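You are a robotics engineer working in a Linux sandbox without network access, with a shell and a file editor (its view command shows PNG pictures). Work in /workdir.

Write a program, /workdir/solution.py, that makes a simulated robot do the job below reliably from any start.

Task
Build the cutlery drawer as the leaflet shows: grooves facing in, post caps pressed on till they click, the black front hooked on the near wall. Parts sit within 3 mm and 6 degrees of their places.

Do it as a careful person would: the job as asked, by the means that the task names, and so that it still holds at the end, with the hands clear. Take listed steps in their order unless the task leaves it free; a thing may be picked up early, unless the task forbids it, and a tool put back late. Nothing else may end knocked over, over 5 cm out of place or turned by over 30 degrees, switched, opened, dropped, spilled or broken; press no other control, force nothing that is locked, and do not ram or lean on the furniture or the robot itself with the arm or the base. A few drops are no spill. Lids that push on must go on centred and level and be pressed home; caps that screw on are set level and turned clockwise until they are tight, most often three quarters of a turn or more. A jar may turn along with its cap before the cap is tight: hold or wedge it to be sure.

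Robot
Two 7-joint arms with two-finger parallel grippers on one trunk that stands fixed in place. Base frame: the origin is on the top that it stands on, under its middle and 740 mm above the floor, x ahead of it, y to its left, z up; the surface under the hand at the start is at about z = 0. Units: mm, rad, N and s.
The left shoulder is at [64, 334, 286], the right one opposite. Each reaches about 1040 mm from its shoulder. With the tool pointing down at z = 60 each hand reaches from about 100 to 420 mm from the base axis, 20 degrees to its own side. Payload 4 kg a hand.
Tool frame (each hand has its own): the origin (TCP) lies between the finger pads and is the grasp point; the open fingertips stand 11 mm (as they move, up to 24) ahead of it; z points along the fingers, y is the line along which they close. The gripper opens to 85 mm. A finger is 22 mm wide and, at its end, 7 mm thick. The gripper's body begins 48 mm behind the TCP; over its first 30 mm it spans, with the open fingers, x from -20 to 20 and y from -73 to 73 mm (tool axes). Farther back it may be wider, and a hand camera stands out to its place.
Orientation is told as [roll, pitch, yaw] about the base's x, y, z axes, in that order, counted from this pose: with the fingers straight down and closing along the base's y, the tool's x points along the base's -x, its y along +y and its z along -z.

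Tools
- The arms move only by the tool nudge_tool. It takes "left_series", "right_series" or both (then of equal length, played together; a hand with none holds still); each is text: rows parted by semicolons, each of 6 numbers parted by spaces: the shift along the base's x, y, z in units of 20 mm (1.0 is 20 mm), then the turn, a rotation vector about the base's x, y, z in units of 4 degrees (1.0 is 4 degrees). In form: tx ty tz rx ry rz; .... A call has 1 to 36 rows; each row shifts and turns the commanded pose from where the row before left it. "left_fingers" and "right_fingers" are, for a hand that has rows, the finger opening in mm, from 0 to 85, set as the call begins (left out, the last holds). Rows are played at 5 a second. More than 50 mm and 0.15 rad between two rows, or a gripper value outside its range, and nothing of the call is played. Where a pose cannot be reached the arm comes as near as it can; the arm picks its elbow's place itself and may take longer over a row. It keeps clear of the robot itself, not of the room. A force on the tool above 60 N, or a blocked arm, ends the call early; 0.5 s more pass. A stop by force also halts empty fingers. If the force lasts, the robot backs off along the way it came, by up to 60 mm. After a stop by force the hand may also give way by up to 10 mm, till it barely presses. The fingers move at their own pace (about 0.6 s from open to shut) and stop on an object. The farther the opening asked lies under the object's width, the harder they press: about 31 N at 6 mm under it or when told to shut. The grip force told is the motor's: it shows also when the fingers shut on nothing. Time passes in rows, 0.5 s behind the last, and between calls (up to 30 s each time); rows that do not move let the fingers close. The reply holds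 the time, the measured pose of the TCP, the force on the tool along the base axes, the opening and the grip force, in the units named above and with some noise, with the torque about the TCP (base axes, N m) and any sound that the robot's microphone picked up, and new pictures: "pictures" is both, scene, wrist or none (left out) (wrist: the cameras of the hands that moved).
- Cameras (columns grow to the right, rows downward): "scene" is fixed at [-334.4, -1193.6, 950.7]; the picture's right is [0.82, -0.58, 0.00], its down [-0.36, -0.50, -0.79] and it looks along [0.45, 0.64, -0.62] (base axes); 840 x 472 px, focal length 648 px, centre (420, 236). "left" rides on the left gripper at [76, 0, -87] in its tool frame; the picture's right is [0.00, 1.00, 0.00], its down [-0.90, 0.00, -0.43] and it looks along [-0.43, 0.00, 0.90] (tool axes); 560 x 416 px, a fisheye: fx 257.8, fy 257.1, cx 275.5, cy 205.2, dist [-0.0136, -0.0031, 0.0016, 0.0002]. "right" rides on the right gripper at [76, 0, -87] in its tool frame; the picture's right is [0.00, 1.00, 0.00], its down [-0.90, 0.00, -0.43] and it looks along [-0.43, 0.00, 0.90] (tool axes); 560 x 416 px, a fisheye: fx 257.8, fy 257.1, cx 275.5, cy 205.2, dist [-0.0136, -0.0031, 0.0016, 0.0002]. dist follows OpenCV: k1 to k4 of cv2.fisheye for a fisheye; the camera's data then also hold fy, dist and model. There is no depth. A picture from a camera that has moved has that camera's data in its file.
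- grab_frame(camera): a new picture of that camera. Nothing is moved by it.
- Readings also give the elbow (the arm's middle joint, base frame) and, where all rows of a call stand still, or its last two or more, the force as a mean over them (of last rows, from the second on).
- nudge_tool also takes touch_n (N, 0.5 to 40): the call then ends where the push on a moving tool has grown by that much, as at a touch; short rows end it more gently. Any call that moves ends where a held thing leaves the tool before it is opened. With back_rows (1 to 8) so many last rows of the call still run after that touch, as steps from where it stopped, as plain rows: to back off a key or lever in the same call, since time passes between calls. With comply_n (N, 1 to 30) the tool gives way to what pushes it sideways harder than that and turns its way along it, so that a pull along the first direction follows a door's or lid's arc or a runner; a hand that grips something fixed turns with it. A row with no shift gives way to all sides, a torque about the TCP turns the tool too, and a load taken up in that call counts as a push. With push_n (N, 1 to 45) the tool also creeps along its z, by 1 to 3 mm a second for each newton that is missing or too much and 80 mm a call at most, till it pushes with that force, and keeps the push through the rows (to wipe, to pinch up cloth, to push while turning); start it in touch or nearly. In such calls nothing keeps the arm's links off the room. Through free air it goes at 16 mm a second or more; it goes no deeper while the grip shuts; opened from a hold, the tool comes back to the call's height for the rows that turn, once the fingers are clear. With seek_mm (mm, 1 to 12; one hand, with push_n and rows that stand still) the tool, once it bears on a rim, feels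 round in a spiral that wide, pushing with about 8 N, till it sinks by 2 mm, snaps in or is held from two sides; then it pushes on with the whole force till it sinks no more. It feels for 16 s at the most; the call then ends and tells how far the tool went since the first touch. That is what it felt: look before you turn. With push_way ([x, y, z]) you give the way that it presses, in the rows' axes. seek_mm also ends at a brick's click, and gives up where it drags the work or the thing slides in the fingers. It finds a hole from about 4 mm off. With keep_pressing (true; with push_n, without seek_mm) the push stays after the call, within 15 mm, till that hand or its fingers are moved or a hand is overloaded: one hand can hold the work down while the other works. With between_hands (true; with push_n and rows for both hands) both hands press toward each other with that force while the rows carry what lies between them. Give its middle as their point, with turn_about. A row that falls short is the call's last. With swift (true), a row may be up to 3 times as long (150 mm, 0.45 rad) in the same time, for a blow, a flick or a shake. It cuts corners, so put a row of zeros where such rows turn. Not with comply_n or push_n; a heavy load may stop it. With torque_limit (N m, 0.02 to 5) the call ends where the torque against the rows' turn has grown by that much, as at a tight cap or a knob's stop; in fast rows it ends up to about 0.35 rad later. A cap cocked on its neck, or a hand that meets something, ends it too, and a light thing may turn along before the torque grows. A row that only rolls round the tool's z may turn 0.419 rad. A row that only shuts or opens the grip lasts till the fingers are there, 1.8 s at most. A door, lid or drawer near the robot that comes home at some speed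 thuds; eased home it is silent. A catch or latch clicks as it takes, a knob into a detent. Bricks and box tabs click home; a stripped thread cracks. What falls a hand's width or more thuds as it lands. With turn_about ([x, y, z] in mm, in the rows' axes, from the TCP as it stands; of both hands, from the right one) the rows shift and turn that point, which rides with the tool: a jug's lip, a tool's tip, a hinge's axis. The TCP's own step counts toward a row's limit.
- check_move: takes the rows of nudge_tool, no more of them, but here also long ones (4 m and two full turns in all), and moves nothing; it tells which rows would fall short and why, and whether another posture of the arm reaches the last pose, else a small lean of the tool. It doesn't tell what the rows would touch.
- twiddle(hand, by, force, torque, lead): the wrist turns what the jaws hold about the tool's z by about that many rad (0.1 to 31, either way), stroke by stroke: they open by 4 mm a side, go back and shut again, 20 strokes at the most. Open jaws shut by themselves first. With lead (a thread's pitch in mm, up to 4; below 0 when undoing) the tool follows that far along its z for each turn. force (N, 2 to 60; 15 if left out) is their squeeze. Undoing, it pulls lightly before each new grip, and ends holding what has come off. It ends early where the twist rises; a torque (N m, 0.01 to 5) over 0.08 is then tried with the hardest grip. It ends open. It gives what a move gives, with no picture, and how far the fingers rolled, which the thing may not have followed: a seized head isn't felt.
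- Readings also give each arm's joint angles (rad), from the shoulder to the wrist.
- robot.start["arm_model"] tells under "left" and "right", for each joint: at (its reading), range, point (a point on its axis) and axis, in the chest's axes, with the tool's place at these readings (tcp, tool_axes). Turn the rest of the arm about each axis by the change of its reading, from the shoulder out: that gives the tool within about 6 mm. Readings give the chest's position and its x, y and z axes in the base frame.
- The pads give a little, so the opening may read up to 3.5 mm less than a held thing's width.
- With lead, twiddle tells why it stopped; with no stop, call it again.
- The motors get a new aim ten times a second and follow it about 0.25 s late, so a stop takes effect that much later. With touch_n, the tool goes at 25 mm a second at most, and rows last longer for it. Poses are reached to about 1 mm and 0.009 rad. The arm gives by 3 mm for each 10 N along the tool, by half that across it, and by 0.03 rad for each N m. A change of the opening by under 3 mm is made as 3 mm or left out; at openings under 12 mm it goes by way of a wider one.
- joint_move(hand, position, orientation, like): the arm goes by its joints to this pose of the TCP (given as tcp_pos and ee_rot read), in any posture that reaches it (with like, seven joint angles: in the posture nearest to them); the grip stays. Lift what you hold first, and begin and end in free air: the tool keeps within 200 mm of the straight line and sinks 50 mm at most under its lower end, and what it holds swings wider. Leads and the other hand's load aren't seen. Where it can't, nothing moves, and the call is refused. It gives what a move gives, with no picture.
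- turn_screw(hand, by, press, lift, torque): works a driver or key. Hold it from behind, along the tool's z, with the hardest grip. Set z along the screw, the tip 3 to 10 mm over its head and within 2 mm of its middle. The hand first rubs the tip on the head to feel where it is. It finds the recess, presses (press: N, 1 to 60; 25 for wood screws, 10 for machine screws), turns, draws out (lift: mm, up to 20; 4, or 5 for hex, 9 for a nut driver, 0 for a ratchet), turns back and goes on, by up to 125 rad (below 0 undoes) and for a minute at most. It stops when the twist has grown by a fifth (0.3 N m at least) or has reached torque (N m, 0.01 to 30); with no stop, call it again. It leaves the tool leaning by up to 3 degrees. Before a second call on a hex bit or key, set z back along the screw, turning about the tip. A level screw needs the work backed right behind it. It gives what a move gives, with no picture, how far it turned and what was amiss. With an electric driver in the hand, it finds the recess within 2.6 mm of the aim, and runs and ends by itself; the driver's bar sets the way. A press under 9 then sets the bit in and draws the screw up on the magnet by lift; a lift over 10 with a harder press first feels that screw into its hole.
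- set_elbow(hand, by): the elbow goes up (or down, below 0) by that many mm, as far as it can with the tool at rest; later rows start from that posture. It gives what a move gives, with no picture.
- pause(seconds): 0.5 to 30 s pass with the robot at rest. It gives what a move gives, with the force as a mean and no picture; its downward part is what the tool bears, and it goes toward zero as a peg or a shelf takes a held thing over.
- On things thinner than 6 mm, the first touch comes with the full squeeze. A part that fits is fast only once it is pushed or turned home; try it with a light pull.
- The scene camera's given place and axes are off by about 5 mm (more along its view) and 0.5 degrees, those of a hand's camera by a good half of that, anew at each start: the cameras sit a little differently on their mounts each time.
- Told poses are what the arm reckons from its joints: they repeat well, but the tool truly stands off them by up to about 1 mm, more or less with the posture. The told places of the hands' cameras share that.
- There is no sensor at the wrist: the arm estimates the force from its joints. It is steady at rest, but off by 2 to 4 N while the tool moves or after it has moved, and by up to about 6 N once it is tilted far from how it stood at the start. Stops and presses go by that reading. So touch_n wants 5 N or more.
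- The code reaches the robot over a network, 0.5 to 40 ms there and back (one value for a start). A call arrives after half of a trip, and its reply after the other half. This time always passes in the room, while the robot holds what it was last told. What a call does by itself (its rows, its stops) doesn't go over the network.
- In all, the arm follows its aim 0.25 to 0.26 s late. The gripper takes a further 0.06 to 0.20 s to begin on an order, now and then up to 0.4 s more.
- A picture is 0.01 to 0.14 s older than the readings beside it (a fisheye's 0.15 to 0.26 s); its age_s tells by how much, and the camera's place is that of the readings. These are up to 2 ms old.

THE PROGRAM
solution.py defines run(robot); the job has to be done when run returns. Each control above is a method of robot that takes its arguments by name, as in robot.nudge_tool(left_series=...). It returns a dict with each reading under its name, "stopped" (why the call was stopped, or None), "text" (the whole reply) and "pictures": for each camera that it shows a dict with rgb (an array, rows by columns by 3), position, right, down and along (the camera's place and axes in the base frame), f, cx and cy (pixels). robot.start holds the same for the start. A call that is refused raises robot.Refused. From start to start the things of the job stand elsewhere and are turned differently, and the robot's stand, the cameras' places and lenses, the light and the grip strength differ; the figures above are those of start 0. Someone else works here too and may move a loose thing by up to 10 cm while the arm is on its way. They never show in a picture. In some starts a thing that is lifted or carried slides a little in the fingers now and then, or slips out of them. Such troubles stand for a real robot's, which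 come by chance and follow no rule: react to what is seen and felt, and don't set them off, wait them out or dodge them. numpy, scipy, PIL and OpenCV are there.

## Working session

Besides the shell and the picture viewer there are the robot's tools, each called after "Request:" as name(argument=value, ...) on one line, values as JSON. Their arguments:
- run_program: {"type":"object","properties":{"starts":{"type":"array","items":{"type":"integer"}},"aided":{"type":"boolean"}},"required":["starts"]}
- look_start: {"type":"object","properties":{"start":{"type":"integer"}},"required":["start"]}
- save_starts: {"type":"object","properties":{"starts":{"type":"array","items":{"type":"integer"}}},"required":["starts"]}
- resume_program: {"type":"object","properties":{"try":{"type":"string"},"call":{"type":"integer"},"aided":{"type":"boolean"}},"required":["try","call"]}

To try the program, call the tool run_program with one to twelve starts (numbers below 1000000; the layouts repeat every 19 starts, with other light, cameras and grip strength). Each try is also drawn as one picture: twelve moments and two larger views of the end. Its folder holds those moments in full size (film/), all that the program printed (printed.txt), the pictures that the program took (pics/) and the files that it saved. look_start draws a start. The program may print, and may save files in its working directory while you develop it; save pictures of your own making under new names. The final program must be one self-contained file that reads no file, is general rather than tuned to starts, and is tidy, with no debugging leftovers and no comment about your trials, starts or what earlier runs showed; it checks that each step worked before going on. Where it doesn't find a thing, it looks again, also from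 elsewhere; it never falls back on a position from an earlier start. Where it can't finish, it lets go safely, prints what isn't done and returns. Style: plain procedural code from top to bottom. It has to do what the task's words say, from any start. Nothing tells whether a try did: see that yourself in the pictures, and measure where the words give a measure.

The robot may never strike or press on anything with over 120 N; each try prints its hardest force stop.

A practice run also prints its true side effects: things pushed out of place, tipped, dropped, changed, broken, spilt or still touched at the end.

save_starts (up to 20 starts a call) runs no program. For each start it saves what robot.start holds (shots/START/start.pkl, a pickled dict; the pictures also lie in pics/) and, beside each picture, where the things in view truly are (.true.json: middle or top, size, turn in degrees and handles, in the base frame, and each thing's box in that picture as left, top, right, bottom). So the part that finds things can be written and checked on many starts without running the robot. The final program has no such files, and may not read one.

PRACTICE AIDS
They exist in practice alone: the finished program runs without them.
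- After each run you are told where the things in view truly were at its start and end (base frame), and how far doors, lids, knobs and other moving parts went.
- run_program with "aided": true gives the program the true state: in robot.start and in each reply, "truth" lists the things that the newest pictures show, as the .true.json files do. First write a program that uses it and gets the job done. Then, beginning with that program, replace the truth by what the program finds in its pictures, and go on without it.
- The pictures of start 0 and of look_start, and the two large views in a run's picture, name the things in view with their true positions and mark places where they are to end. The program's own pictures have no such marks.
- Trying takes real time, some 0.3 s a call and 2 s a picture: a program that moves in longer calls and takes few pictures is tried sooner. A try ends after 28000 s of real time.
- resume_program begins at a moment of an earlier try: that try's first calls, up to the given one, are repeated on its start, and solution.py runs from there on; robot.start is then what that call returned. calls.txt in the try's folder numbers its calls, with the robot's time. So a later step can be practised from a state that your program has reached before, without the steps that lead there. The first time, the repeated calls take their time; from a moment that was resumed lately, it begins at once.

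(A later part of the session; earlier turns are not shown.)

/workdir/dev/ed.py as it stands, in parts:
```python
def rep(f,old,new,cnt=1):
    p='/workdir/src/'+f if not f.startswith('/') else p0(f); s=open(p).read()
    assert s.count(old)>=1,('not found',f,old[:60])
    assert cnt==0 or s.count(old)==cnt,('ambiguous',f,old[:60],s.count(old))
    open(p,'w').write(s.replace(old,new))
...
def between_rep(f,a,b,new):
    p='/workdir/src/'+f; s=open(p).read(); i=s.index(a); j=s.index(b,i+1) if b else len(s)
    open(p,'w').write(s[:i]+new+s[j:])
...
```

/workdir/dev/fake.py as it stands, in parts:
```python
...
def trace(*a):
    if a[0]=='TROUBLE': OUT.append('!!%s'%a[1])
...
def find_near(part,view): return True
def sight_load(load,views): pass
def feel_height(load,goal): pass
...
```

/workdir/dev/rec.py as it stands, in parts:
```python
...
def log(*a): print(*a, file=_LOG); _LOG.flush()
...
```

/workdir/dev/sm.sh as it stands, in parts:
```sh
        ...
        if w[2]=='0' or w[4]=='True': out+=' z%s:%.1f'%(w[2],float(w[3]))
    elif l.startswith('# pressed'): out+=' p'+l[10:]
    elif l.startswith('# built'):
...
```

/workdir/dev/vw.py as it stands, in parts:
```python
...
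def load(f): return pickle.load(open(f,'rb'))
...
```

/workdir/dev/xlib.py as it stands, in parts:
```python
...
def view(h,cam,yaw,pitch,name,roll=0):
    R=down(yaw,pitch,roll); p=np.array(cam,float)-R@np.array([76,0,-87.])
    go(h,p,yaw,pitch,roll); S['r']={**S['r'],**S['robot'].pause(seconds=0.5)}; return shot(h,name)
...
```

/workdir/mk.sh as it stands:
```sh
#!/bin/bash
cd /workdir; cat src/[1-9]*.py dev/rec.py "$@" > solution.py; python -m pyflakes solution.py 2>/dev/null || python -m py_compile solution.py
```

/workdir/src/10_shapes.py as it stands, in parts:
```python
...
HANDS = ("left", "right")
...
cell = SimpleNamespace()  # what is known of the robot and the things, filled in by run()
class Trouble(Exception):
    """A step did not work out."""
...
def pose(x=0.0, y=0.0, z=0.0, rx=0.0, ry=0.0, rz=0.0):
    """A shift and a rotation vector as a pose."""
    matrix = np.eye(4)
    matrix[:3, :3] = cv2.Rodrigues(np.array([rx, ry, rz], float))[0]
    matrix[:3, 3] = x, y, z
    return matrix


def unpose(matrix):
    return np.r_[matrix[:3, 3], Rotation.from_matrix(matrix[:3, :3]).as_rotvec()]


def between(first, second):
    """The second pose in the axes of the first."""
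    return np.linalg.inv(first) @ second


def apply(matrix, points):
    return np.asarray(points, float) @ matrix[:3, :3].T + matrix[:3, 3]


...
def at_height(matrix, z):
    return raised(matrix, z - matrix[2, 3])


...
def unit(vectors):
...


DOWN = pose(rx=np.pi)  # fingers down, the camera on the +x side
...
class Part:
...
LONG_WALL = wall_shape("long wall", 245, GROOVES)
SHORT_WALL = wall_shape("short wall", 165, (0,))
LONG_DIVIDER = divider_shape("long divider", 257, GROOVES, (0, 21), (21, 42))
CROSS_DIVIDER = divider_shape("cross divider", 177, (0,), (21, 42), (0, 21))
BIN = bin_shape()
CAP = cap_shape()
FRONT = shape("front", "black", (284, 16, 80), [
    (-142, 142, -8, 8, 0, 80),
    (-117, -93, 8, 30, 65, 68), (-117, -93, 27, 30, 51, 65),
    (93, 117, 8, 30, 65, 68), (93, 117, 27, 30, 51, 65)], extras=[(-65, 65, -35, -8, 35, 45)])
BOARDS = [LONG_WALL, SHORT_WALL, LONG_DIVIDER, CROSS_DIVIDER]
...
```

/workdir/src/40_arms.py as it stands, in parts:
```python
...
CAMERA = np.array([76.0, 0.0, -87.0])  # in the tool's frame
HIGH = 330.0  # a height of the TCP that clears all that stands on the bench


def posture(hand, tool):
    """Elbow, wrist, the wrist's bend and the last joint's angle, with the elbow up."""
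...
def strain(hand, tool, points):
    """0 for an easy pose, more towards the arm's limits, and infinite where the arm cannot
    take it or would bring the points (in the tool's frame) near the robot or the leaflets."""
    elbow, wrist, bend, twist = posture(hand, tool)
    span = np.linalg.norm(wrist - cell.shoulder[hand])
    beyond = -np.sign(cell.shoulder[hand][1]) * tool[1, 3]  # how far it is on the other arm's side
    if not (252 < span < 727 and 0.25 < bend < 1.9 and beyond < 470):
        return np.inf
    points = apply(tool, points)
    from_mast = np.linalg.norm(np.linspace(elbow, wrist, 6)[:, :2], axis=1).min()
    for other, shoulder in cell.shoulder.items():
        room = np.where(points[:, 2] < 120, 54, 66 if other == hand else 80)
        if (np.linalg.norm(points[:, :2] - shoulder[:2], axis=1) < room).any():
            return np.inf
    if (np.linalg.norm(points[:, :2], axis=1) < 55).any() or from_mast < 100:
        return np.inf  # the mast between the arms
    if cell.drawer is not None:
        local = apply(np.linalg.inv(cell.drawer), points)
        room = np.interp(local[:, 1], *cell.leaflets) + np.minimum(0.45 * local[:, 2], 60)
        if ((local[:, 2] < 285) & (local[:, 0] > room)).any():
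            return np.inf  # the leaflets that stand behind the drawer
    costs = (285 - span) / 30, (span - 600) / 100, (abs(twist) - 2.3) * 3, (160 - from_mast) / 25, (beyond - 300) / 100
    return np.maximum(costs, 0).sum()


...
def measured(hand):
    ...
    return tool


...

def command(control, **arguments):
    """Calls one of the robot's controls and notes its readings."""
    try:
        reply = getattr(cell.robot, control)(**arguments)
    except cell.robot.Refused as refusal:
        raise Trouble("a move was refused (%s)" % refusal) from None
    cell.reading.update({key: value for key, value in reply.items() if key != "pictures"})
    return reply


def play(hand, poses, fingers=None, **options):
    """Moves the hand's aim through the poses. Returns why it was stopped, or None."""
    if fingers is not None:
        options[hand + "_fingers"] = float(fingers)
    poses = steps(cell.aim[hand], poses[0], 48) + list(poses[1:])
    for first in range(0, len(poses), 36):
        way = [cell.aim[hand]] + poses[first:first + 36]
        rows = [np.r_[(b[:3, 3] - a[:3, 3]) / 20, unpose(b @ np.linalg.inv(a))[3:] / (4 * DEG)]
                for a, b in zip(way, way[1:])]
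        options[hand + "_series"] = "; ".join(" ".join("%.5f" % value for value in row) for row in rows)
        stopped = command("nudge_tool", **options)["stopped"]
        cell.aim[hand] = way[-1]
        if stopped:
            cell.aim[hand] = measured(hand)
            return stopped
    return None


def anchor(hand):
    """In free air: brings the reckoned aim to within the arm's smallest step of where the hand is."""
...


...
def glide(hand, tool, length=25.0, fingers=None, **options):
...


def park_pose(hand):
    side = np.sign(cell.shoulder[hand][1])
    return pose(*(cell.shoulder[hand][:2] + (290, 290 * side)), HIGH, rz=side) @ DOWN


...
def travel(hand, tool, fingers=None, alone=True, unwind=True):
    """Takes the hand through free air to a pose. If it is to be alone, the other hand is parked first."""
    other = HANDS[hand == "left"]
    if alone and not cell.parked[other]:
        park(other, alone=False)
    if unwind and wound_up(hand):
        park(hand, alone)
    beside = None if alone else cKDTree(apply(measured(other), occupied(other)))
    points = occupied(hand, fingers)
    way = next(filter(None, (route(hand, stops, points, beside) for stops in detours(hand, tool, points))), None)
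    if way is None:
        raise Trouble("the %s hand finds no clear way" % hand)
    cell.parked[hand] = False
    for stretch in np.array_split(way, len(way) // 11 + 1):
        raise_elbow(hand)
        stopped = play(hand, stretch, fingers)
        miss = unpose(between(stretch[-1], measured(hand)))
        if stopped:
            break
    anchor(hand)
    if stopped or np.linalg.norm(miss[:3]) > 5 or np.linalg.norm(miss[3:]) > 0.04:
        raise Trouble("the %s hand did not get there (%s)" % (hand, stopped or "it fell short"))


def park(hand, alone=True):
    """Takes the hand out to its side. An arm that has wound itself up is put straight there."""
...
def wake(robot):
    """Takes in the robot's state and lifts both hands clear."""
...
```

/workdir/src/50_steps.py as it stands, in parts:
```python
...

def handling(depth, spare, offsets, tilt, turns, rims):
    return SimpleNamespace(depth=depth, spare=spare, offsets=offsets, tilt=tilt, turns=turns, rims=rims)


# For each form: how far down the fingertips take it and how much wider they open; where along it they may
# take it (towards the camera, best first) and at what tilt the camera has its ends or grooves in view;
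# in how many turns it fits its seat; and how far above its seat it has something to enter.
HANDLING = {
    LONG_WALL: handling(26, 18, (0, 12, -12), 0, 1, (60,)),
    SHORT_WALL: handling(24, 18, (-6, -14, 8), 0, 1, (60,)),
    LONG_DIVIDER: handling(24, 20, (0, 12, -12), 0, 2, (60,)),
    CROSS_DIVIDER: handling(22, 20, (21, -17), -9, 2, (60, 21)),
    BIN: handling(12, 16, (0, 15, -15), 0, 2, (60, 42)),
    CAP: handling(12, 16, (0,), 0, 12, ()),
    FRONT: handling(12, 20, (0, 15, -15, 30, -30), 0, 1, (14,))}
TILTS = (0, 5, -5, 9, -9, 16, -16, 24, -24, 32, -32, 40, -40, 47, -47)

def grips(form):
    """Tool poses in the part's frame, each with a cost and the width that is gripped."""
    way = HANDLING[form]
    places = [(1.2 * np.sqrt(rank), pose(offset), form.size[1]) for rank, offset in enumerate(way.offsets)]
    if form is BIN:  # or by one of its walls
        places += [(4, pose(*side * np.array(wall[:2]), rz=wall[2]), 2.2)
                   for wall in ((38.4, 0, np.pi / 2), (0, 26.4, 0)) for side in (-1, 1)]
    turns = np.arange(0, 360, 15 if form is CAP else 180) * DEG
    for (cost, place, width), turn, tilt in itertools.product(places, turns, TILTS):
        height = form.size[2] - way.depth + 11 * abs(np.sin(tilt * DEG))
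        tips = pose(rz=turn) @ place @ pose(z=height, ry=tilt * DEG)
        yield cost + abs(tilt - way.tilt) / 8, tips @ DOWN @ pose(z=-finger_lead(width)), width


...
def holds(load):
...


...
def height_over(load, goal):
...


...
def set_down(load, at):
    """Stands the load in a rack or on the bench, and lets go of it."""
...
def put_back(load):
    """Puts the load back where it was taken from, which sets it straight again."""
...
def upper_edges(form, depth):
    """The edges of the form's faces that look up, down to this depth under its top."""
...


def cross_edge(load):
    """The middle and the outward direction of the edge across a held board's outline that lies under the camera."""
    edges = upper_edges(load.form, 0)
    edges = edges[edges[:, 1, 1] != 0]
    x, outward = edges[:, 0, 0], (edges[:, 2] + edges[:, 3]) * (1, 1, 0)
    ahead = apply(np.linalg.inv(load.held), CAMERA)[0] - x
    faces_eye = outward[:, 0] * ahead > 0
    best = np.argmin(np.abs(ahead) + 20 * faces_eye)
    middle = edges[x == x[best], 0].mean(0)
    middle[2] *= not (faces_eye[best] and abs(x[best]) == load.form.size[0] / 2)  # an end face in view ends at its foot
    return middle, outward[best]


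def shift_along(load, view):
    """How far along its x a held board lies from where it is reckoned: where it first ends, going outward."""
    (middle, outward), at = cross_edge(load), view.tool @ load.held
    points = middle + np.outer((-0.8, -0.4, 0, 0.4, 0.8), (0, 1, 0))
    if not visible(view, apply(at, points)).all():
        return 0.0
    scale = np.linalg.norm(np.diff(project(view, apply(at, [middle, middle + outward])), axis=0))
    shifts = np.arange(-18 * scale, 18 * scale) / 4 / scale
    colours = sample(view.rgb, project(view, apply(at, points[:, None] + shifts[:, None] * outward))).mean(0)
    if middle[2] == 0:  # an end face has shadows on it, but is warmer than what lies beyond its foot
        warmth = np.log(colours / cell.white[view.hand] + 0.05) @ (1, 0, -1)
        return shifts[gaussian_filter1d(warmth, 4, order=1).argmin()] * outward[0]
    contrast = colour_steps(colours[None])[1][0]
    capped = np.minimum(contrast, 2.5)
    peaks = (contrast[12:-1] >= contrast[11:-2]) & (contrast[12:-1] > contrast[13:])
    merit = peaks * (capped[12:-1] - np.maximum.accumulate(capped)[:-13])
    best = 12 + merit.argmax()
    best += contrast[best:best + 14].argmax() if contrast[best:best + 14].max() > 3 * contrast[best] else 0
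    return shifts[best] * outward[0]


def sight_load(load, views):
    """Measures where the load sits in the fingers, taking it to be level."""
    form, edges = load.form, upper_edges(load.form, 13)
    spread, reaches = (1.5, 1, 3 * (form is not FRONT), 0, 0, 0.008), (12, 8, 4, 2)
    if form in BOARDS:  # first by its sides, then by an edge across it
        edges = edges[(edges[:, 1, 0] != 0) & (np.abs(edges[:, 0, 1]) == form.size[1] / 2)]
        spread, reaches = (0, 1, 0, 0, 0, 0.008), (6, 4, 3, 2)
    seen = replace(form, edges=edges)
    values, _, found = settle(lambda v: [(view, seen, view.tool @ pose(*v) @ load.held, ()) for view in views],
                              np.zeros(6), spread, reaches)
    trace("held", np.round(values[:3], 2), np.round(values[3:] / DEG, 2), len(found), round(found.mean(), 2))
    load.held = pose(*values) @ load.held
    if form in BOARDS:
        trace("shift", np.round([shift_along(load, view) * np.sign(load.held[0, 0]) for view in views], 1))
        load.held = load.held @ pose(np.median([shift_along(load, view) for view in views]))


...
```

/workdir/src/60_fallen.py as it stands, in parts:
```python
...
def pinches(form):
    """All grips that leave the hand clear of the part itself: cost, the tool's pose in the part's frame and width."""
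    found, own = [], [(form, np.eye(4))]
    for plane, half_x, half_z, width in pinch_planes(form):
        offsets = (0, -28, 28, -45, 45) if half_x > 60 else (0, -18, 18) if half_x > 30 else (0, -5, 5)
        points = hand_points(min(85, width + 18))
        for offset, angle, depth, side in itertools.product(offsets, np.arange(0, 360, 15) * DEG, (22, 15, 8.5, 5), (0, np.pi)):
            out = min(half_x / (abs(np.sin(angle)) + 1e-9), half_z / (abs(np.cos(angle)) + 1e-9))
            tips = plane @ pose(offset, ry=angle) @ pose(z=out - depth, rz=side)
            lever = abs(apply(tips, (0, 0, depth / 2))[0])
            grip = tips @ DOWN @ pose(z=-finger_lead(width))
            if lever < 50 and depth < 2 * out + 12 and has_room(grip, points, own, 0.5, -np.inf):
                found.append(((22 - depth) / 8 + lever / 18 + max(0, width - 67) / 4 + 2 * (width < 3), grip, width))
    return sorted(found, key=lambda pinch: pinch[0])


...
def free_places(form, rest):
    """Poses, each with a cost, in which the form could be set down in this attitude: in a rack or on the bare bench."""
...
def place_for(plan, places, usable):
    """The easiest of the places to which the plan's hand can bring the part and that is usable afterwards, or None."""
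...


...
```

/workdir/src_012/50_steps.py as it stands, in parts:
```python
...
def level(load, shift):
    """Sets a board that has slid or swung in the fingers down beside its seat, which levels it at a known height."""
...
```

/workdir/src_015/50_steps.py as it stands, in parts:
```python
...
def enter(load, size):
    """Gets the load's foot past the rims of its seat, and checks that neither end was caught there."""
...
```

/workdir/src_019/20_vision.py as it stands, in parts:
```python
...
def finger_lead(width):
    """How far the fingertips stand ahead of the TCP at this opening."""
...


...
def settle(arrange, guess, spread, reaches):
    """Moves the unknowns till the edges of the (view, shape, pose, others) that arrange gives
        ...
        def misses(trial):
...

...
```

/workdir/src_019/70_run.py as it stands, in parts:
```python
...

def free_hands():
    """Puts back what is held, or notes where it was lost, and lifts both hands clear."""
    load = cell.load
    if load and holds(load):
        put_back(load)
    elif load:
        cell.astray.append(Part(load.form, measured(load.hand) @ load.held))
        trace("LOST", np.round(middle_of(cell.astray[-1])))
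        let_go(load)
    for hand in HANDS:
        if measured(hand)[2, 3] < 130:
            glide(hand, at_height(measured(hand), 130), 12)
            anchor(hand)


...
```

```bash
cd /workdir; for k in 78 79 80 81 82 83 85 86 87 88 89; do echo "--- $k"; awk '/=====/{p=($3=="post"||$3=="bin")} p' runs/020_start$k/log.txt | grep -E "take_aim true-est|# held|# pressed|# lowered 0" | sed -E 's/ +/ /g; s/view [0-9]+ take_aim true-est/\nT/; s/ foot.*//; s/# held (\[[^]]*\]).*/H\1/; s/# pressed/P/; s/# lowered 0/Z/; s/False//' | tr '\n' ' ' | sed 's/ T /\nT /g'; echo; done | awk '{printf "%s%s", $0, (NR%2? " | ":"\n")}'
```

```text
--- 78 |  
T [-0.3 -0.4 0.4] tilt 0 H[ 0.39 -0.29 -0.2 ] Z 0.38    | T [0.3 0.4 0.1] tilt 0 H[-0.11 -0.24 -0.47] Z 0.43   
T [-1. -0.8 -0.1] tilt 0 H[-2.88 0.11 2.84] P -2.77 [-3.3 -1.4]   | T [0.8 0.8 0.7] tilt 0 H[-0.7 0.37 -0.02] P -0.21 [ 0.1 -1.4]  
T [-0.6 -0.3 -0.2] tilt 0 H[-1.43 -0.29 1.28] P -4.92 [-1.1 0.3]   | T [0.4 1.1 0.7] tilt 4 H[-1.13 0.26 -1.57] P -2.55 [ 0.2 -0.5] 
--- 79 |  
T [-0.5 -0.3 -4.5] tilt 2 H[0.46 0.4 4.32] Z 0.9    | T [ 0.4 -0.6 -0.2] tilt 0 H[ 0.74 0.19 -0.62] Z 0.37   
T [ 0.8 -0.3 -0.1] tilt 0 H[-1.63 -0. 2.71] P -5.44 [-3.3 0.2]   | T [-0.2 -0.3 0.3] tilt 0 H[-0.61 0.23 0.27] P 0.84 [1. 1.1]  
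T [ 1.5 0.1 -0.2] tilt 0 H[-0.16 -0.15 1.32] P -4.55 [0.3 0.3]   | T [0.5 0.4 0.2] tilt 0 H[-1.9 0.18 2.76] P -6.74 [-2.3 -0.3] 
--- 80 |  
T [ 1.2 -1.1 -0. ] tilt 0 H[-0.91 0.57 0.07] Z -0.58    | T [0.3 0.3 0.4] tilt 0 H[ 0.35 0.88 -0.56] Z 0.02   
T [-1.4 0.9 0.1] tilt 0 H[-1.8 0.35 1.45] P -6.22 [-1.6 2.8]   | T [ 0.5 -0.1 -0.6] tilt 0 H[-1.08 0.78 0.77] P -3.86 [-1.7 1.1]  
T [1.9 0.7 0.6] tilt 0 H[-1.69 0.78 1.02] P -0.95 [ 2.9 -0.1]   | T [ 0.7 -0.4 0.4] tilt 0 H[-2.05 0.55 1.74] P -4.23 [-1.3 -0.4] 
--- 81 |  
T [-0.8 -0. 0. ] tilt 0 H[ 0.2 -1.15 0.19] Z -0.18    | T [ 0.9 -0.1 0.5] tilt 0 H[ 0.04 0.14 -0.67] Z 0.04   
T [ 0.3 0.6 -0.1] tilt 0 H[-1.65 0.47 2.13] P -7.91 [ 2.7 -0.7]   | T [-0.7 1. -0. ] tilt 0 H[-2. 0.72 2.04] P -8.34 [ 2.5 -0.1]  
T [-0.6 0.5 0.2] tilt 0 H[-1.16 0.82 1.96] P -6.89 [-0.4 2.2]   | T [ 1.1 -1.4 -0.1] tilt 0 H[-0.82 0.14 2.06] P -5.0 [-1.7 0.2]  
T [ 0.5 -0.3 0.2] tilt 0 H[-1.14 0.1 2.28] P -5.07 [-2.8 2.6]   | T [ 0. -0.1 -0.4] tilt 0 H[-1.51 -0.04 1.81] P -5.68 [ 0.9 -1. ] 
--- 82 |  
T [-0.7 0.2 0.3] tilt 0 H[ 0.35 -0.02 -0.45] Z 0.27    | T [-0.6 0.5 -0.1] tilt 0 H[0.69 0.35 0.02] Z -0.16   
T [-0.1 -0.3 0. ] tilt 0 H[-0.82 -0.36 -0.02] P -2.83 [1.1 0.2]   | T [-0.1 0.1 0.5] tilt 0 H[-1.39 -0.73 1.69] P -4.21 [-0.7 0.6]  
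T [-0.2 -0.4 0.1] tilt 0 H[-1.83 0.29 1.79] P -5.42 [-2.7 0.2]   | T [0.2 0.4 0.3] tilt 1 H[-1.41 0.16 1.77] P -4.84 [-0.7 0.4] 
--- 83 |  
T [0.7 0.4 0.2] tilt 0 H[-0.35 0.19 -0.06] Z -0.31    | T [-0.8 -0.2 -0.1] tilt 0 H[0.31 0.17 0.01] Z 0.02   
T [-1.5 0.1 0.4] tilt 0 H[-2.63 1.34 2.74] P -6.72 [-3.2 0.7]   | T [0.6 0.5 0.3] tilt 0 H[-2.16 0.35 3.05] P -8.14 [2. 0.9]  
T [ 0.3 0.4 -1.1] tilt 1 H[-0.65 0.06 1.73] P -8.08 [ 0. -1.5]  | --- 85
  | T [-0.8 -0.4 0.4] tilt 0 H[-0.47 0.32 -0.29] Z 0.29   
T [-0.3 0.2 0.1] tilt 0 H[-0.12 0.57 -0.64] Z 0.16    | T [ 2.1 0.6 -0.1] tilt 0 H[-1.03 -0.56 2.55] P -6.28 [-1.9 -0.5]  
T [-1.2 0.3 0.2] tilt 0 H[-2.02 0.01 0.58] P -3.38 [-1.6 0.5]   | T [ 0.5 0.1 -0.2] tilt 0 H[-2.06 1.03 1.16] P -5.54 [0.4 0.5]  
T [ 0.2 -0.1 -0. ] tilt 0 H[-1.96 0.89 2.55] P -5.35 [1.6 4.1]   | T [-0.1 0.6 0.3] tilt 0 H[-2.3 0.33 2.84] P -5.8 [0.8 3.1]  
T [ 0. 0.7 -0.4] tilt 1 H[-1.63 0.71 2.41] P -5.8 [ 0.1 -1.5]  | --- 86
  | T [ 1. -0.1 -0.3] tilt 0 H[ 0.79 0.17 -0.45] Z 0.03   
T [ 0. -0.7 0.5] tilt 0 H[ 1.49 0.61 -1.03] Z 0.55    | T [ 0.2 -0.7 0.2] tilt 1 H[-2.2 -0.12 2.58] P -6.24 [-1.1 2.5]  
T [ 0.1 -0.6 0.3] tilt 0 H[-0.57 0.17 1.1 ] P -4.05 [-1.1 0.4]   | T [-0.3 0.6 -0.5] tilt 0 H[-1.67 0.64 2.05] P -3.83 [-2.3 0.4]  
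T [ 0.2 -0.8 0.2] tilt 0 H[-0.93 0.13 1.52] P -4.98 [-1.2 1.2]  | --- 87
  | T [0.8 0.1 0.3] tilt 0 H[-0.02 0.5 0.3 ] Z -0.3   
T [1. 0.3 0.5] tilt 0 H[0.4 0.55 0.28] Z -0.25    | T [ 2.5 0. -0.2] tilt 0 H[-1.12 0.41 2.28] P -6.08 [-1.6 -0.2]  
T [-0.2 0.2 0.2] tilt 0 H[-1.25 -0.12 2.71] P -5.18 [-2.1 0.6]   | T [-0.7 0.1 0.1] tilt 0 H[-1.53 0.25 2.4 ] P -4.79 [-2.4 0.6]  
T [-0.8 -0.1 1.5] tilt 0 H[-0.85 0.09 0.03] P -3.09 [-0.2 -0.1]  | --- 88
  | T [0.2 0.2 0. ] tilt 0 H[ 0.5 -0.35 0.01] Z 0.26   
T [ 1.1 0.2 -0.3] tilt 0 H[-0.51 0.23 -0.45] Z 0.38    | T [ 0.2 -0.5 0.2] tilt 0 H[-0.84 -0.71 1.12] P -3.63 [-0.5 0.4]  
T [-0.4 0. -0.1] tilt 0 H[-1.14 0.74 0.84] P -1.99 [-1.4 -0.3]   | T [ 0.9 -0.3 0.4] tilt 0 H[-1.87 0.35 2.85] P -3.35 [-3.2 -0.6]  
T [ 0.2 -0.6 0.1] tilt 1 H[-1.46 -0.15 1.24] P -3.36 [-1.1 -0.3]  | --- 89
  | T [ 1.3 0. -0.6] tilt 0 H[ 0.01 0.64 -0.18] Z 0.09   
T [0.6 0.3 0.1] tilt 0 H[ 0.92 -0.1 0.07] Z -0.04    | T [-0.7 0.4 -0.2] tilt 0 H[-1.22 0.34 0.36] P -4.7 [-0. 1.1]  
T [ 0.6 0.4 -0.5] tilt 0 H[-1.39 -0.04 2.18] P -4.69 [-1.9 -0.9]   | T [ 0.8 -0.2 0.6] tilt 0 H[ 0.02 -0.13 0.59] P -4.79 [-0.8 -0.1]  
T [-0.2 -0.6 -0.3] tilt 0 H[-0.19 -0.68 1.33] P -4.39 [-0.4 0.4]  | 
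```

```bash
cd /workdir; awk '/===== 11/{p=1} /===== 12/{p=0} p' runs/020_start79/log.txt | sed -E 's/ +/ /g; s/ E [0-9]+ J [^{]*//; s/M \[[^]]*\]//' | cut -c1-420 | awk '/view 112/{q=1} q' | head -12; grep -h "seek_mm" runs/020_start*/log.txt | sed -E 's/.*\} //; s/\[-?[0-9.]+, -?[0-9.]+, -?[0-9.]+\]//; s/(left|right)//g' | sort | uniq -c; grep -h "seek_mm" runs/0{15,16,19}_start*/log.txt | sed -E 's/.*\} //; s/\[-?[0-9.]+, -?[0-9.]+, -?[0-9.]+\]//; s/(left|right)//g' | sort | uniq -c
```

```text
 view 112 take_aim true-est [-0.2 -0.3 0.3] tilt 0 foot [102.0, 117.0]
# held [-0.61 0.23 0.27] [ 0. 0. -0.02] 34 0.65
# drawer [-0.2 0.1 0.1] [ 0. 0.01 -0.02] 890 0.78 [-0.2 -0.1 -0.2 -0.5 -0.4 -0.1 0.5 -0.4]
 1319.7 r 4 to [ 432.8 -419.2 114.1] err [ 0.3 0.7 -0.1] [0.1 0.3 0.1] F [3.0, 0.3, 1.6]  w 23.0{'touch_n': 10} 
 1320.8 r 3 to [ 432.8 -419.2 109.6] err [ 0.7 -0.3 -0.2] [0.1 0.3 0.1] F [1.2, 0.7, 1.5]  w 23.0{'touch_n': 7} 
 1338.6 r 5 to [ 432.8 -419.2 109.6] err [-0.2 -1.7 -7.8] [ 0.8 -0.3 1.4] F [3.7, 5.7, 8.5]  w 23.0{'push_n': 36, 'seek_mm': 5, 'push_way': [0, 0, -1]} ['the right tool went since the first touch: [-0.9, -1.6, -0.2]']
# pressed 0.84 [1. 1.1]
# TROUBLE the post cap does not go into its place
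 1339.9 r 3 to [ 432.6 -420.9 115.9] err [-0.2 0.1 -9.8] [-0. 0. 0.1] F [1.9, 0.7, 1.0]  w 23.0{'touch_n': 8} ['stopped in row 3 (right hand): the force on the tool changed by as much as was asked']
 1340.6 r 1 to [ 432.6 -420.9 101.8] err [-0.1 0.2 0.4] [-0. 0. 0.] F [2.1, 0.1, 4.3]  w 23.0{'touch_n': 8} 
 1341.8 r 3 to [ 432.5 -420.7 102.2] err [-0.2 -0.2 -0.2] [ 0. -0. -0.] F [1.8, 0.0, 0.8]  w 40.6
 1342.9 r 3 to [ 432.5 -420.7 142.2] err [-0.4 0. -0.5] [-0.1 -0. -0. ] F [0.9, -0.3, -0.4]  w 40.6
     41 ['the  tool went since the first touch: ', 'heard: snap', 'stopped in row 5 ( hand): it sank and bears again, or is held from two sides']
      5 ['the  tool went since the first touch: ', 'stopped in row 5 ( hand): it sank and bears again, or is held from two sides']
      1 ['the  tool went since the first touch: ']
     78 ['the  tool went since the first touch: ', 'heard: snap', 'stopped in row 5 ( hand): it sank and bears again, or is held from two sides']
      7 ['the  tool went since the first touch: ', 'stopped in row 5 ( hand): it sank and bears again, or is held from two sides']
      5 ['the  tool went since the first touch: ']
```

```bash
cd /workdir; grep -A2 "seek_mm" runs/0{15,16,19}_start*/log.txt | grep -A2 -E "first touch: \[[^]]*\]'\]$" | sed -E 's/ +/ /g; s/ E [0-9]+ J [^{]*\{[^}]*\}//; s/M \[[^]]*\]//' | cut -c1-260; grep -n "def press_on" -A18 src_016/50_steps.py
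```

```text
runs/015_start25/log.txt: 771.2 l 5 to [484.1 305.8 112.3] err [ 1.4 5.5 -5.7] [ 0.1 0.2 -1.2] F [-3.3, 3.9, 8.5]  w 23.2 E 10 {'push_n': 32, 'seek_mm': 5, 'push_way': [0, 0, -1]} ['the left tool went since the first touch: [1.2, 5.9, -0.5]']
runs/015_start25/log.txt-# pressed 2.77 [ 5.6 -1.3]
runs/015_start25/log.txt: 779.0 l 5 to [485.5 311.3 106.6] err [ 1.4 6.9 -7.7] [-2. -2.7 0.3] F [-1.1, 0.6, 2.2]  w 23.7 E 14 {'push_n': 42, 'seek_mm': 5, 'push_way': [0, 0, -1]} ['the left tool went since the first touch: [0.9, 7.0, -7.9]', 'stopped in row 5 
--
runs/015_start25/log.txt: 925.9 l 5 to [483.8 304. 112. ] err [-6.9 0.3 -5.9] [-0.4 -0.6 -1.5] F [0.9, -3.8, 9.0]  w 23.2 E 12 {'push_n': 32, 'seek_mm': 5, 'push_way': [0, 0, -1]} ['the left tool went since the first touch: [-6.3, 0.5, -1.1]']
runs/015_start25/log.txt-# pressed 2.63 [-3.2 5.8]
runs/015_start25/log.txt: 942.6 l 5 to [476.9 304.3 106.1] err [ 5.5 0.6 -0.4] [0.5 0.2 0.4] F [-0.7, 2.4, 8.4]  w 23.2 E 10 {'push_n': 42, 'seek_mm': 5, 'push_way': [0, 0, -1]} ['the left tool went since the first touch: [5.5, 0.4, -0.5]']
runs/015_start25/log.txt-# pressed 2.21 [0.2 1.5]
runs/015_start25/log.txt-# TROUBLE the post cap did not click
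--
runs/015_start25/log.txt: 995.8 l 5 to [483.9 304.8 112.6] err [-3.2 4.6 -5.4] [-0.4 -0.2 -1.6] F [-3.4, -3.6, 9.5]  w 23.2 E 8 {'push_n': 32, 'seek_mm': 5, 'push_way': [0, 0, -1]} ['the left tool went since the first touch: [-3.6, 4.7, -0.5]']
runs/015_start25/log.txt-# pressed 3.11 [2.3 5. ]
runs/015_start25/log.txt: 1003.4 l 5 to [480.7 309.4 107.2] err [ 0.5 9.1 -5. ] [-2.7 -1.4 -0.7] F [-1.7, 0.2, 1.2]  w 23.2 E 14 {'push_n': 42, 'seek_mm': 5, 'push_way': [0, 0, -1]} ['the left tool went since the first touch: [0.2, 8.9, -5.0]', 'stopped in row
--
runs/015_start25/log.txt: 1057.3 l 5 to [484.5 304.9 112.8] err [-5.5 3.8 -4.6] [-0.4 -0.3 -1.4] F [-0.3, -2.2, 8.4]  w 22.1 E 9 {'push_n': 32, 'seek_mm': 5, 'push_way': [0, 0, -1]} ['the left tool went since the first touch: [-5.6, 3.9, 0.7]']
runs/015_start25/log.txt-# pressed 3.94 [0.5 6.5]
runs/015_start25/log.txt: 1068.8 l 5 to [479. 308.7 108.2] err [-6.9 6.3 -4.7] [-0.8 -0.9 -0.5] F [-2.2, -0.1, 1.2]  w 22.1 E 10 {'push_n': 42, 'seek_mm': 5, 'push_way': [0, 0, -1]} ['the left tool went since the first touch: [-7.1, 6.3, -5.0]', 'stopped in ro
435:def press_on(load, goal):
436-    """Finds the peg with the cap and presses the cap on. Returns whether it clicked."""
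437-    hand = load.hand
438-    bring(load, raised(goal, 13), touch_n=10)
439-    anchor(hand)
440-    bring(load, raised(goal, 8.5), 2, touch_n=7)
441-    play(hand, [cell.aim[hand]] * 5, push_n=36, seek_mm=5, push_way=[0, 0, -1])
442-    cell.aim[hand] = measured(hand)
443-    trace("pressed", height_over(load, goal), np.round(between(goal, measured(hand) @ load.held)[:2, 3], 1))
444-    return "snap" in cell.reading["text"] or "click" in cell.reading["text"]
445-
446-
447-def seen_seated(view, form, seat):
448-    things = sight_drawer(view, [(form, cell.drawer @ seat)])
449-    values, _, found = settle(lambda v: [(view, form, things[0][1] @ seat @ pose(*v), things)],
450-                              np.zeros(6), (1, 0.7, 3, 0.003, 0.02 * (form is not CAP), 0.005), (6, 4, 3, 2, 2))
451-    trace("built", np.round(values[:3], 1), np.round(values[3:] / DEG, 2), len(found), round(found.mean(), 2))
452-    return found.mean() > 0.4 and values[2] + abs(values[4]) * form.size[0] / 2 < 5
453-
```

```bash
cd /workdir; export OMP_NUM_THREADS=1; cat > /tmp/e4.py <<'E'
exec(open('/workdir/dev/ds.py').read())
rows=[]
for f in glob.glob('/workdir/runs/0[12][0-9]_*/v[0-9]*.pkl'):
    d=pickle.load(open(f,'rb'))
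    if 'state' not in d or 'shoulder' not in d['state']: continue
    cell.shoulder=d['state']['shoulder']; h=d['hand']; o=HANDS[h=='left']
    e,w,_,_=posture(h,d['tool'])
    rows.append((np.linalg.norm(w[:2]-cell.shoulder[o][:2]),f[14:],h,np.round(w),np.round(d['tool'][:3,3]),d['tag']))
for r in sorted(rows,key=lambda r:r[0])[:14]: print(round(r[0]),*r[1:])
E
python /tmp/e4.py; grep -c "fell short" runs/0{15,16,17,18,19,20}_*/log.txt | grep -v ":0"
```

```text
118 019_start75/v081.pkl left [ 159. -265.  405.] [ 160. -265.   96.] approach
127 013_start0/v093.pkl left [ 168. -264.  406.] [ 169. -263.   97.] approach
128 016_start40/v052.pkl left [ 184. -360.  405.] [ 185. -358.   96.] approach
128 020_start83/v090.pkl left [ 188. -339.  405.] [ 187. -338.   96.] approach
133 015_start21/v080.pkl left [ 190. -356.  405.] [ 188. -358.   96.] approach
140 016_start43/v050.pkl right [194. 290. 406.] [194. 289.  97.] approach
143 019_start73/v100.pkl right [173. 243. 405.] [173. 245.  96.] approach
144 020_start81/v094.pkl right [197. 287. 405.] [197. 288.  96.] approach
145 011_start0/v075.pkl left [ 126. -201.  404.] [ 127. -201.   96.] pick_up
145 011_start0/v069.pkl left [ 128. -201.  406.] [ 128. -201.   97.] pick_up
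146 011_start0/v072.pkl left [ 126. -200.  405.] [ 128. -201.   96.] pick_up
149 013_start0/v084.pkl left [ 130. -199.  406.] [ 131. -198.   97.] approach
149 016_start51/v057.pkl right [192. 260. 405.] [193. 261.  96.] approach
154 020_start89/v117.pkl right [195. 258. 405.] [195. 258.  96.] approach
runs/016_start45/log.txt:2
runs/017_start52/log.txt:7
runs/018_start54/log.txt:3
runs/018_start63/log.txt:3
runs/019_start67/log.txt:10
runs/019_start68/log.txt:2
runs/019_start76/log.txt:3
runs/020_start83/log.txt:12
```

```bash
cd /workdir; cp -r src src_020; cat > dev/t_block.py <<'E'
def run(robot):
    wake(robot)
    cell.parked = dict.fromkeys(HANDS, False)
    travel('right', pose(340,-280,200)@DOWN)
    park('right', alone=False); park('left')
    print(cell.reading['right_joint angles'], cell.reading['right_elbow'])
    T = pose(186.3,-336.6,96, rz=-0.26*0)@DOWN
    for yaw in (0.26, -0.26):
        T = pose(186.3,-336.6,96, rz=yaw)@DOWN
        try:
            travel('left', T, fingers=40)
            glide('left', at_height(T,45))
            for z in (127, 160):
                glide('left', at_height(T,z)); print(z, cell.reading['text'][:900], cell.reading['stopped'])
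            glide('left', pose(10,60)@measured('left'), 12, touch_n=8); print(cell.reading['text'][:700])
            anchor('left'); park('left')
        except Trouble as e:
            print(e, cell.reading['text'][:900])
E
./mk.sh dev/t_block.py
```

```text
(no output)
```

Request:
run_program(starts=[83], aided=true)

```text
start 83: the program ran to its end; ended at 56 s after 26 calls; force stops 0; side effects: none; picture: runs/021_start83/film.png
truly, at the start (base frame, mm): long drawer wall middle [290.0, 45.0, 34.0], turned -90.0 degrees; short drawer wall middle [260.0, -480.0, 34.0], turned 180.0 degrees; drawer bin middle [416.0, -493.0, 28.0], turned -174.0 degrees; long drawer wall middle [345.0, 45.0, 34.0], turned -90.0 degrees; short drawer wall middle [260.0, -524.0, 34.0], turned 180.0 degrees; drawer bin middle [323.0, -748.0, 28.0], turned -81.0 degrees; long divider middle [400.0, 45.0, 25.0], turned -90.0 degrees; cross divider middle [260.0, -568.0, 25.0], turned 0.0 degrees; cross divider middle [260.0, -612.0, 25.0], turned 0.0 degrees; cross divider middle [260.0, -656.0, 25.0], turned 0.0 degrees; hook-on drawer front middle [212.0, 45.0, 44.0], turned -90.0 degrees; post cap middle [145.0, -170.0, 8.0], turned -56.0 degrees; post cap middle [162.0, -232.0, 8.0], turned -77.0 degrees; post cap middle [108.0, -254.0, 8.0], turned 173.0 degrees; post cap middle [185.0, -336.0, 8.0], turned -95.0 degrees; drawer leaflet middle [576.0, -10.0, 133.0], turned -95.0 degrees
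truly, at the end (base frame, mm): long drawer wall middle [290.0, 45.0, 34.0], turned -90.0 degrees; short drawer wall middle [260.0, -480.0, 34.0], turned 180.0 degrees; drawer bin middle [416.0, -493.0, 28.0], turned -174.0 degrees; long drawer wall middle [345.0, 45.0, 34.0], turned -90.0 degrees; short drawer wall middle [260.0, -524.0, 34.0], turned 180.0 degrees; drawer bin middle [323.0, -748.0, 28.0], turned -81.0 degrees; long divider middle [400.0, 45.0, 25.0], turned -90.0 degrees; cross divider middle [260.0, -568.0, 25.0], turned 0.0 degrees; cross divider middle [260.0, -612.0, 25.0], turned 0.0 degrees; cross divider middle [260.0, -656.0, 25.0], turned 0.0 degrees; hook-on drawer front middle [212.0, 45.0, 44.0], turned -90.0 degrees; post cap middle [145.0, -170.0, 8.0], turned -56.0 degrees; post cap middle [162.0, -232.0, 8.0], turned -77.0 degrees; post cap middle [108.0, -254.0, 8.0], turned 173.0 degrees; post cap middle [185.0, -336.0, 8.0], turned -95.0 degrees; drawer bottom middle [340.0, -280.0, 40.0], turned -90.0 degrees
pos: [186.3, -337.3, 119.7]
left_ee_rot: [0.0, 0.0, -2.885]
left_ft_force: [0.2, -0.2, 0.1]
left_moment: [0.01, 0.05, 0.13]
left_width: 40.0
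left_grasp_force: 0.1
left_joint angles: [1.414, 1.073, 0.11, 0.681, -0.098, 1.391, -1.6]
left_elbow: [123.0, -35.3, 486.1]
left hand out of reach, approached as far as the arm can: row 1 (row 1: the arm would meet the other arm; short by 15.0 mm and 0.0 rad)
right_tcp_pos: [351.0, -619.9, 330.1]
right_ee_rot: [-0.004, -0.002, 2.134]
right_ft_force: [-0.6, -1.7, 0.2]
right_moment: [0.26, -0.12, -0.02]
right_width: 85.1
right_grasp_force: 0.0
right_joint angles: [-0.492, 0.246, 0.391, 1.513, -0.098, 1.401, -0.119]
right_elbow: [150.1, -385.1, 693.0]
left joints allow a turn about the tool's z of: [0.524, -0.873]
chest position: [-0.0, 0.1, 285.7]
chest axes: [[1.0, 0.0, 0.0], [0.0, 1.0, 0.0], [0.0, 0.0, 1.0]] None
time_s: 39.3
left_tcp_pos: [196.1, -277.9, 79.2]
left_ee_rot: [0.0, 0.0, -2.885]
left_ft_force: [1.9, 0.3, 0.8]
left_moment: [-0.11, 0.17, 0.11]
left_width: 40.0
left_grasp_force: 0.1
left_joint angles: [1.393, 0.948, 0.101, 1.093, -0.091, 1.105, -1.55]
left_elbow: [126.0, -6.1, 530.9]
right_tcp_pos: [351.0, -619.9, 330.1]
right_ee_rot: [-0.004, -0.002, 2.134]
right_ft_force: [-0.7, -1.5, 0.2]
right_moment: [0.24, -0.15, -0.02]
right_width: 85.1
right_grasp_force: 0.1
right_joint angles: [-0.492, 0.246, 0.391, 1.513, -0.098, 1.401, -0.119]
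right_elbow: [150.1, -385.1, 693.0]
left joints allow a turn about the tool's z of: [2.618, -1.92]
chest position: [-0.0, 0.1, 285.7]
chest axes: [[1.0, 0
the left hand did not get there (it fell short) time_s: 55.9
left_tcp_pos: [189.3, -323.3, 133.6]
left_ee_rot: [-0.005, 0.005, 2.899]
left_ft_force: [1.4, -0.1, -1.1]
left_moment: [0.0, 0.32, -0.04]
left_width: 40.0
left_grasp_force: 0.1
left_joint angles: [1.269, 1.047, -0.349, 0.744, 0.312, 1.391, -1.265]
left_elbow: [174.0, -15.0, 497.9]
left hand out of reach, approached as far as the arm can: row 7 (row 7: the arm would meet the other arm; short by 14.0 mm and 0.017 rad)
right_tcp_pos: [350.9, -619.9, 330.2]
right_ee_rot: [-0.004, 0.0, 2.134]
right_ft_force: [-0.7, -1.9, 0.3]
right_moment: [0.27, -0.16, -0.06]
right_width: 85.1
right_grasp_force: 0.2
right_joint angles: [-0.492, 0.246, 0.391, 1.513, -0.098, 1.401, -0.119]
right_elbow: [148.9, -385.2, 693.1]
left joints allow a turn about the tool's z of: [1.92, -0.698]
chest position: [-0.0, 0.1, 285.7]
chest axes: [[1.0, 0.0, 0.0], [0.0, 1.0, 0.0], [0.0, 0.0, 1.0]]
```

```bash
cd /workdir; python - <<'E'
import glob,re,numpy as np
for f in sorted(glob.glob('runs/0[12][0-9]_*/log.txt')):
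    if f[5:8]<'015': continue
    L=open(f).read().split('\n'); out=[]
    for i,l in enumerate(L):
        m=re.search(r'^\s*([\d.]+) ([lr]) (\d+) to (\[[^]]*\]) err \[([^]]*)\] \[([^]]*)\]',l)
        if m and 'stopped' not in l and 'push_n' not in l and int(m[3])<40:
            e=np.array(m[5].split(),float); r=np.array(m[6].split(),float)
            if np.linalg.norm(e)>7 or np.linalg.norm(r)>3:
                out.append('%s%s e%.0f r%.0f%s'%(m[1],m[2],np.linalg.norm(e),np.linalg.norm(r),'T' if 'TROUBLE' in L[i+1] else ''))
    if out: print(f[5:-8],len(out),' '.join(out[:6]))
E
```

```text
015_start19 2 857.9l e88 r79 861.6l e88 r79
016_start45 2 627.7r e38 r0T 690.8r e28 r0T
016_start50 1 503.7r e9 r0
017_start52 5 795.9l e13 r2T 798.2l e11 r2T 810.2l e23 r3 906.5l e11 r2T 907.3l e10 r2T
018_start54 25 474.2l e84 r18 506.8l e108 r51 546.8l e27 r24 549.6l e5 r36 609.0l e75 r23 610.6l e283 r87T
018_start62 4 688.4r e133 r2 689.7r e133 r2T 690.6r e63 r1 691.9r e64 r1
018_start63 4 776.5l e73 r15 778.2l e271 r57T 780.2l e229 r57T 782.2l e188 r57T
019_start67 23 1175.2r e329 r80 1176.8r e605 r146T 1178.8r e335 r18 1180.3r e628 r33 1181.9r e222 r57 1183.4r e417 r106
019_start68 17 369.6l e12 r0 371.0l e12 r0 604.9r e8 r1T 607.3r e8 r1 608.8r e7 r1T 899.3r e8 r1
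019_start69 2 418.5l e11 r1 420.1l e12 r1
019_start71 6 1435.4r e189 r0 1436.9r e520 r22 1439.7r e522 r22 1440.8r e524 r85 1443.6r e524 r85 1446.0r e432 r85
019_start73 2 291.0l e14 r0 292.3l e14 r0
019_start76 3 1100.7l e101 r3T 1119.3l e102 r33T 1141.4l e92 r56T
019_start77 2 239.8l e7 r0 1429.2r e9 r0
020_start81 1 620.6l e8 r0
020_start83 15 1036.5l e10 r0 1038.1l e198 r0T 1039.6l e35 r0T 1041.2l e35 r0T 1042.7l e35 r0T 1044.2l e35 r0T
021_start83 4 35.1l e8 r0 35.8l e40 r0 39.3l e41 r0 55.9l e40 r1
```

```bash
cd /workdir; cat dev/ed.py; cat > /tmp/p1.py <<'E'
exec(open('/workdir/dev/ed.py').read())
rep(A,'''        stopped = command("nudge_tool", **options)["stopped"]
        cell.aim[hand] = way[-1]
        if stopped:
''','''        reply = command("nudge_tool", **options)
        stopped = reply["stopped"] or ("out of reach" in reply["text"] and misses(hand, way[-1]) and "it fell short")
        cell.aim[hand] = way[-1]
        if stopped:
''')
rep(A,'''def command(control''','''def misses(hand, tool):
    miss = unpose(between(tool, measured(hand)))
    return np.linalg.norm(miss[:3]) > 4 or np.linalg.norm(miss[3:]) > 0.04


def command(control''')
rep(A,'''        stopped = play(hand, stretch, fingers)
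        miss = unpose(between(stretch[-1], measured(hand)))
        if stopped:
            break
    anchor(hand)
    if stopped or np.linalg.norm(miss[:3]) > 5 or np.linalg.norm(miss[3:]) > 0.04:
        raise Trouble("the %s hand did not get there (%s)" % (hand, stopped or "it fell short"))
''','''        stopped = play(hand, stretch, fingers)
        if stopped == SHORT:  # a step towards its own side gives the arm room again
            glide(hand, pose(*60 * unit((park_pose(hand) - cell.aim[hand])[:2, 3])) @ cell.aim[hand], 12, touch_n=8)
        if stopped:
            raise Trouble("the %s hand did not get there (%s)" % (hand, stopped))
    anchor(hand)
    if np.linalg.norm((tool - measured(hand))[:3, 3]) > 5:
        raise Trouble("the %s hand did not get there" % hand)
''')
rep(A,'and "it fell short")','and SHORT)')
rep(A,'''stands on the bench
''','''stands on the bench
SHORT = "it fell short"
''')
rep(A,'(290, 290 * side)), HIGH, rz=side)','(215, 345 * side)), HIGH, rz=1.2 * side)')
rep(A,'''    costs = (285 - span) / 30, (span - 600) / 100, (abs(twist) - 2.3) * 3, (160 - from_mast) / 25, (beyond - 300) / 100
''','''    from_other = np.linalg.norm((wrist - cell.shoulder[HANDS[hand == "left"]])[:2])
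    costs = ((285 - span) / 30, (span - 600) / 100, (abs(twist) - 2.3) * 3,
             (160 - from_mast) / 25, (170 - from_other) / 20, (beyond - 300) / 100)
''')
rep(T,'''def handling(depth, spare, offsets, tilt, turns, rims):
    return SimpleNamespace(depth=depth, spare=spare, offsets=offsets, tilt=tilt, turns=turns, rims=rims)
''','''def handling(depth, spare, offsets, turns, rims):
    return SimpleNamespace(depth=depth, spare=spare, offsets=offsets, turns=turns, rims=rims)
''')
between_rep(T,'# For each form: how far down','TILTS = ','''# For each form: how far down the fingertips take it and how much wider they open; where along it
# they may take it (towards the camera, best first); in how many turns it fits its seat; and how far
# above its seat it has something to enter.
HANDLING = {
    LONG_WALL: handling(26, 18, (0, 12, -12), 1, (60,)),
    SHORT_WALL: handling(24, 18, (-6, -14, 8), 1, (60,)),
    LONG_DIVIDER: handling(24, 20, (0, 12, -12), 2, (60,)),
    CROSS_DIVIDER: handling(22, 20, (21, -21), 2, (60, 21)),
    BIN: handling(12, 16, (0, 15, -15), 2, (60, 42)),
    CAP: handling(12, 16, (0,), 12, ()),
    FRONT: handling(12, 20, (0, 15, -15, 30, -30), 1, (14,))}
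''')
rep(T,'''        yield cost + abs(tilt - way.tilt) / 8, tips @ DOWN @ pose(z=-finger_lead(width)), width
''','''        grip = tips @ DOWN @ pose(z=-finger_lead(width))
        if form in (SHORT_WALL, CROSS_DIVIDER):  # the camera has to be just inside its end to see where that is
            cost += max(0, abs(form.size[0] / 2 - 10 - abs(apply(grip, CAMERA)[0])) - 10) / 2
        yield cost + abs(tilt) / 8, grip, width
''')
rep(T,'''    middle = edges[x == x[best], 0].mean(0)
    middle[2] *= not (faces_eye[best] and abs(x[best]) == load.form.size[0] / 2)  # an end face in view ends at its foot
    return middle, outward[best]
''','''    return edges[x == x[best], 0].mean(0), outward[best]
''')
rep(T,'''    if middle[2] == 0:  # an end face has shadows on it, but is warmer than what lies beyond its foot
        warmth = np.log(colours / cell.white[view.hand] + 0.05) @ (1, 0, -1)
        return shifts[gaussian_filter1d(warmth, 4, order=1).argmin()] * outward[0]
''','')
between_rep(T,'def sight_load','    if form in BOARDS:\n        trace("shift"','''def sight_load(load, views):
    """Measures where the load sits in the fingers, taking it to be level."""
    def fitted(slide):
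        return settle(lambda v: [(view, seen, view.tool @ pose(*v) @ load.held, ()) for view in views],
                      np.zeros(6), (along, 1, slide, 0, 0, 0.008), reaches)[0]

    form, edges, along, reaches = load.form, upper_edges(load.form, 13), 1.5, (12, 8, 4, 2)
    if form in BOARDS:  # first by its sides, then by an edge across it
        edges = edges[(edges[:, 1, 0] != 0) & (np.abs(edges[:, 0, 1]) == form.size[1] / 2)]
        along, reaches = 0, (6, 4, 3, 2)
    seen = replace(form, edges=edges)
    has_slid = form in (BIN, CAP) and fitted(3)[2] > 4
    trace("held", has_slid, np.round(fitted(3 * has_slid)[:3], 2))
    load.held = pose(*fitted(3 * has_slid)) @ load.held
''')
rep(T,'''    play(hand, [cell.aim[hand]] * 5, push_n=36, seek_mm=5, push_way=[0, 0, -1])
    cell.aim[hand] = measured(hand)
    trace("pressed", height_over(load, goal), np.round(between(goal, measured(hand) @ load.held)[:2, 3], 1))
    return "snap" in cell.reading["text"] or "click" in cell.reading["text"]
''','''    for feel in ({"seek_mm": 5}, {}):  # a cap that slips straight onto its peg leaves nothing to feel for
        sank = play(hand, [cell.aim[hand]] * (5 if feel else 12), push_n=36, push_way=[0, 0, -1], **feel)
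        cell.aim[hand] = measured(hand)
        trace("pressed", height_over(load, goal), np.round(between(goal, measured(hand) @ load.held)[:2, 3], 1))
        if "snap" in cell.reading["text"] or "click" in cell.reading["text"]:
            return True
        if sank or height_over(load, goal) > 3:
            break
    return False
''')
rep('70_run.py','''def free_hands():
    """Puts back what is held, or notes where it was lost, and lifts both hands clear."""
    load = cell.load
    if load and holds(load):
        put_back(load)
    elif load:
''','''def put_aside(load):
    """Sets the load down at a free place away from where it was taken."""
    rest = pose(*-load.origin[:3, 3]) @ load.origin
    places = [(cost, at) for cost, at in free_places(load.form, rest) if np.linalg.norm((at - load.origin)[:2, 3]) > 100]
    at = place_for(load, places, lambda part: True)
    if at is None:
        raise Trouble("there is no place to put the %s down" % load.form.name)
    set_down(load, at)
    cell.astray.append(Part(load.form, at, 1.0))


def free_hands():
    """Puts down what is held, or notes where it was lost, and lifts both hands clear."""
    load = cell.load
    for put_down in (put_back, put_back, put_aside):
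        if cell.load and holds(load):
            with suppress(Trouble):
                put_down(load)
    if cell.load and holds(load):
        raise Trouble("the %s cannot be put down" % load.form.name)
    if cell.load:
''')
E
python /tmp/p1.py; ./mk.sh; grep -n "def misses" -B2 -A3 src/*.py
```

```text
def rep(f,old,new,cnt=1):
    p='/workdir/src/'+f if not f.startswith('/') else p0(f); s=open(p).read()
    assert s.count(old)>=1,('not found',f,old[:60])
    assert cnt==0 or s.count(old)==cnt,('ambiguous',f,old[:60],s.count(old))
    open(p,'w').write(s.replace(old,new))
def p0(f): return f
def between_rep(f,a,b,new):
    p='/workdir/src/'+f; s=open(p).read(); i=s.index(a); j=s.index(b,i+1) if b else len(s)
    open(p,'w').write(s[:i]+new+s[j:])
S,V,F,A,T='10_shapes.py','20_vision.py','30_search.py','40_arms.py','50_steps.py'
src/20_vision.py-157-        sure = np.concatenate([mark[3] for mark in marks])
src/20_vision.py-158-
src/20_vision.py:159:        def misses(trial):
src/20_vision.py-160-            return np.concatenate([((project(view, apply(at, edges[:, 0])) - found) * across).sum(1)
src/20_vision.py-161-                                   for (view, _, at, _), (edges, found, across, _) in zip(arrange(trial), marks)])
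src/20_vision.py-162-
--
src/40_arms.py-137-
src/40_arms.py-138-
src/40_arms.py:139:def misses(hand, tool):
src/40_arms.py-140-    miss = unpose(between(tool, measured(hand)))
src/40_arms.py-141-    return np.linalg.norm(miss[:3]) > 4 or np.linalg.norm(miss[3:]) > 0.04
src/40_arms.py-142-
```

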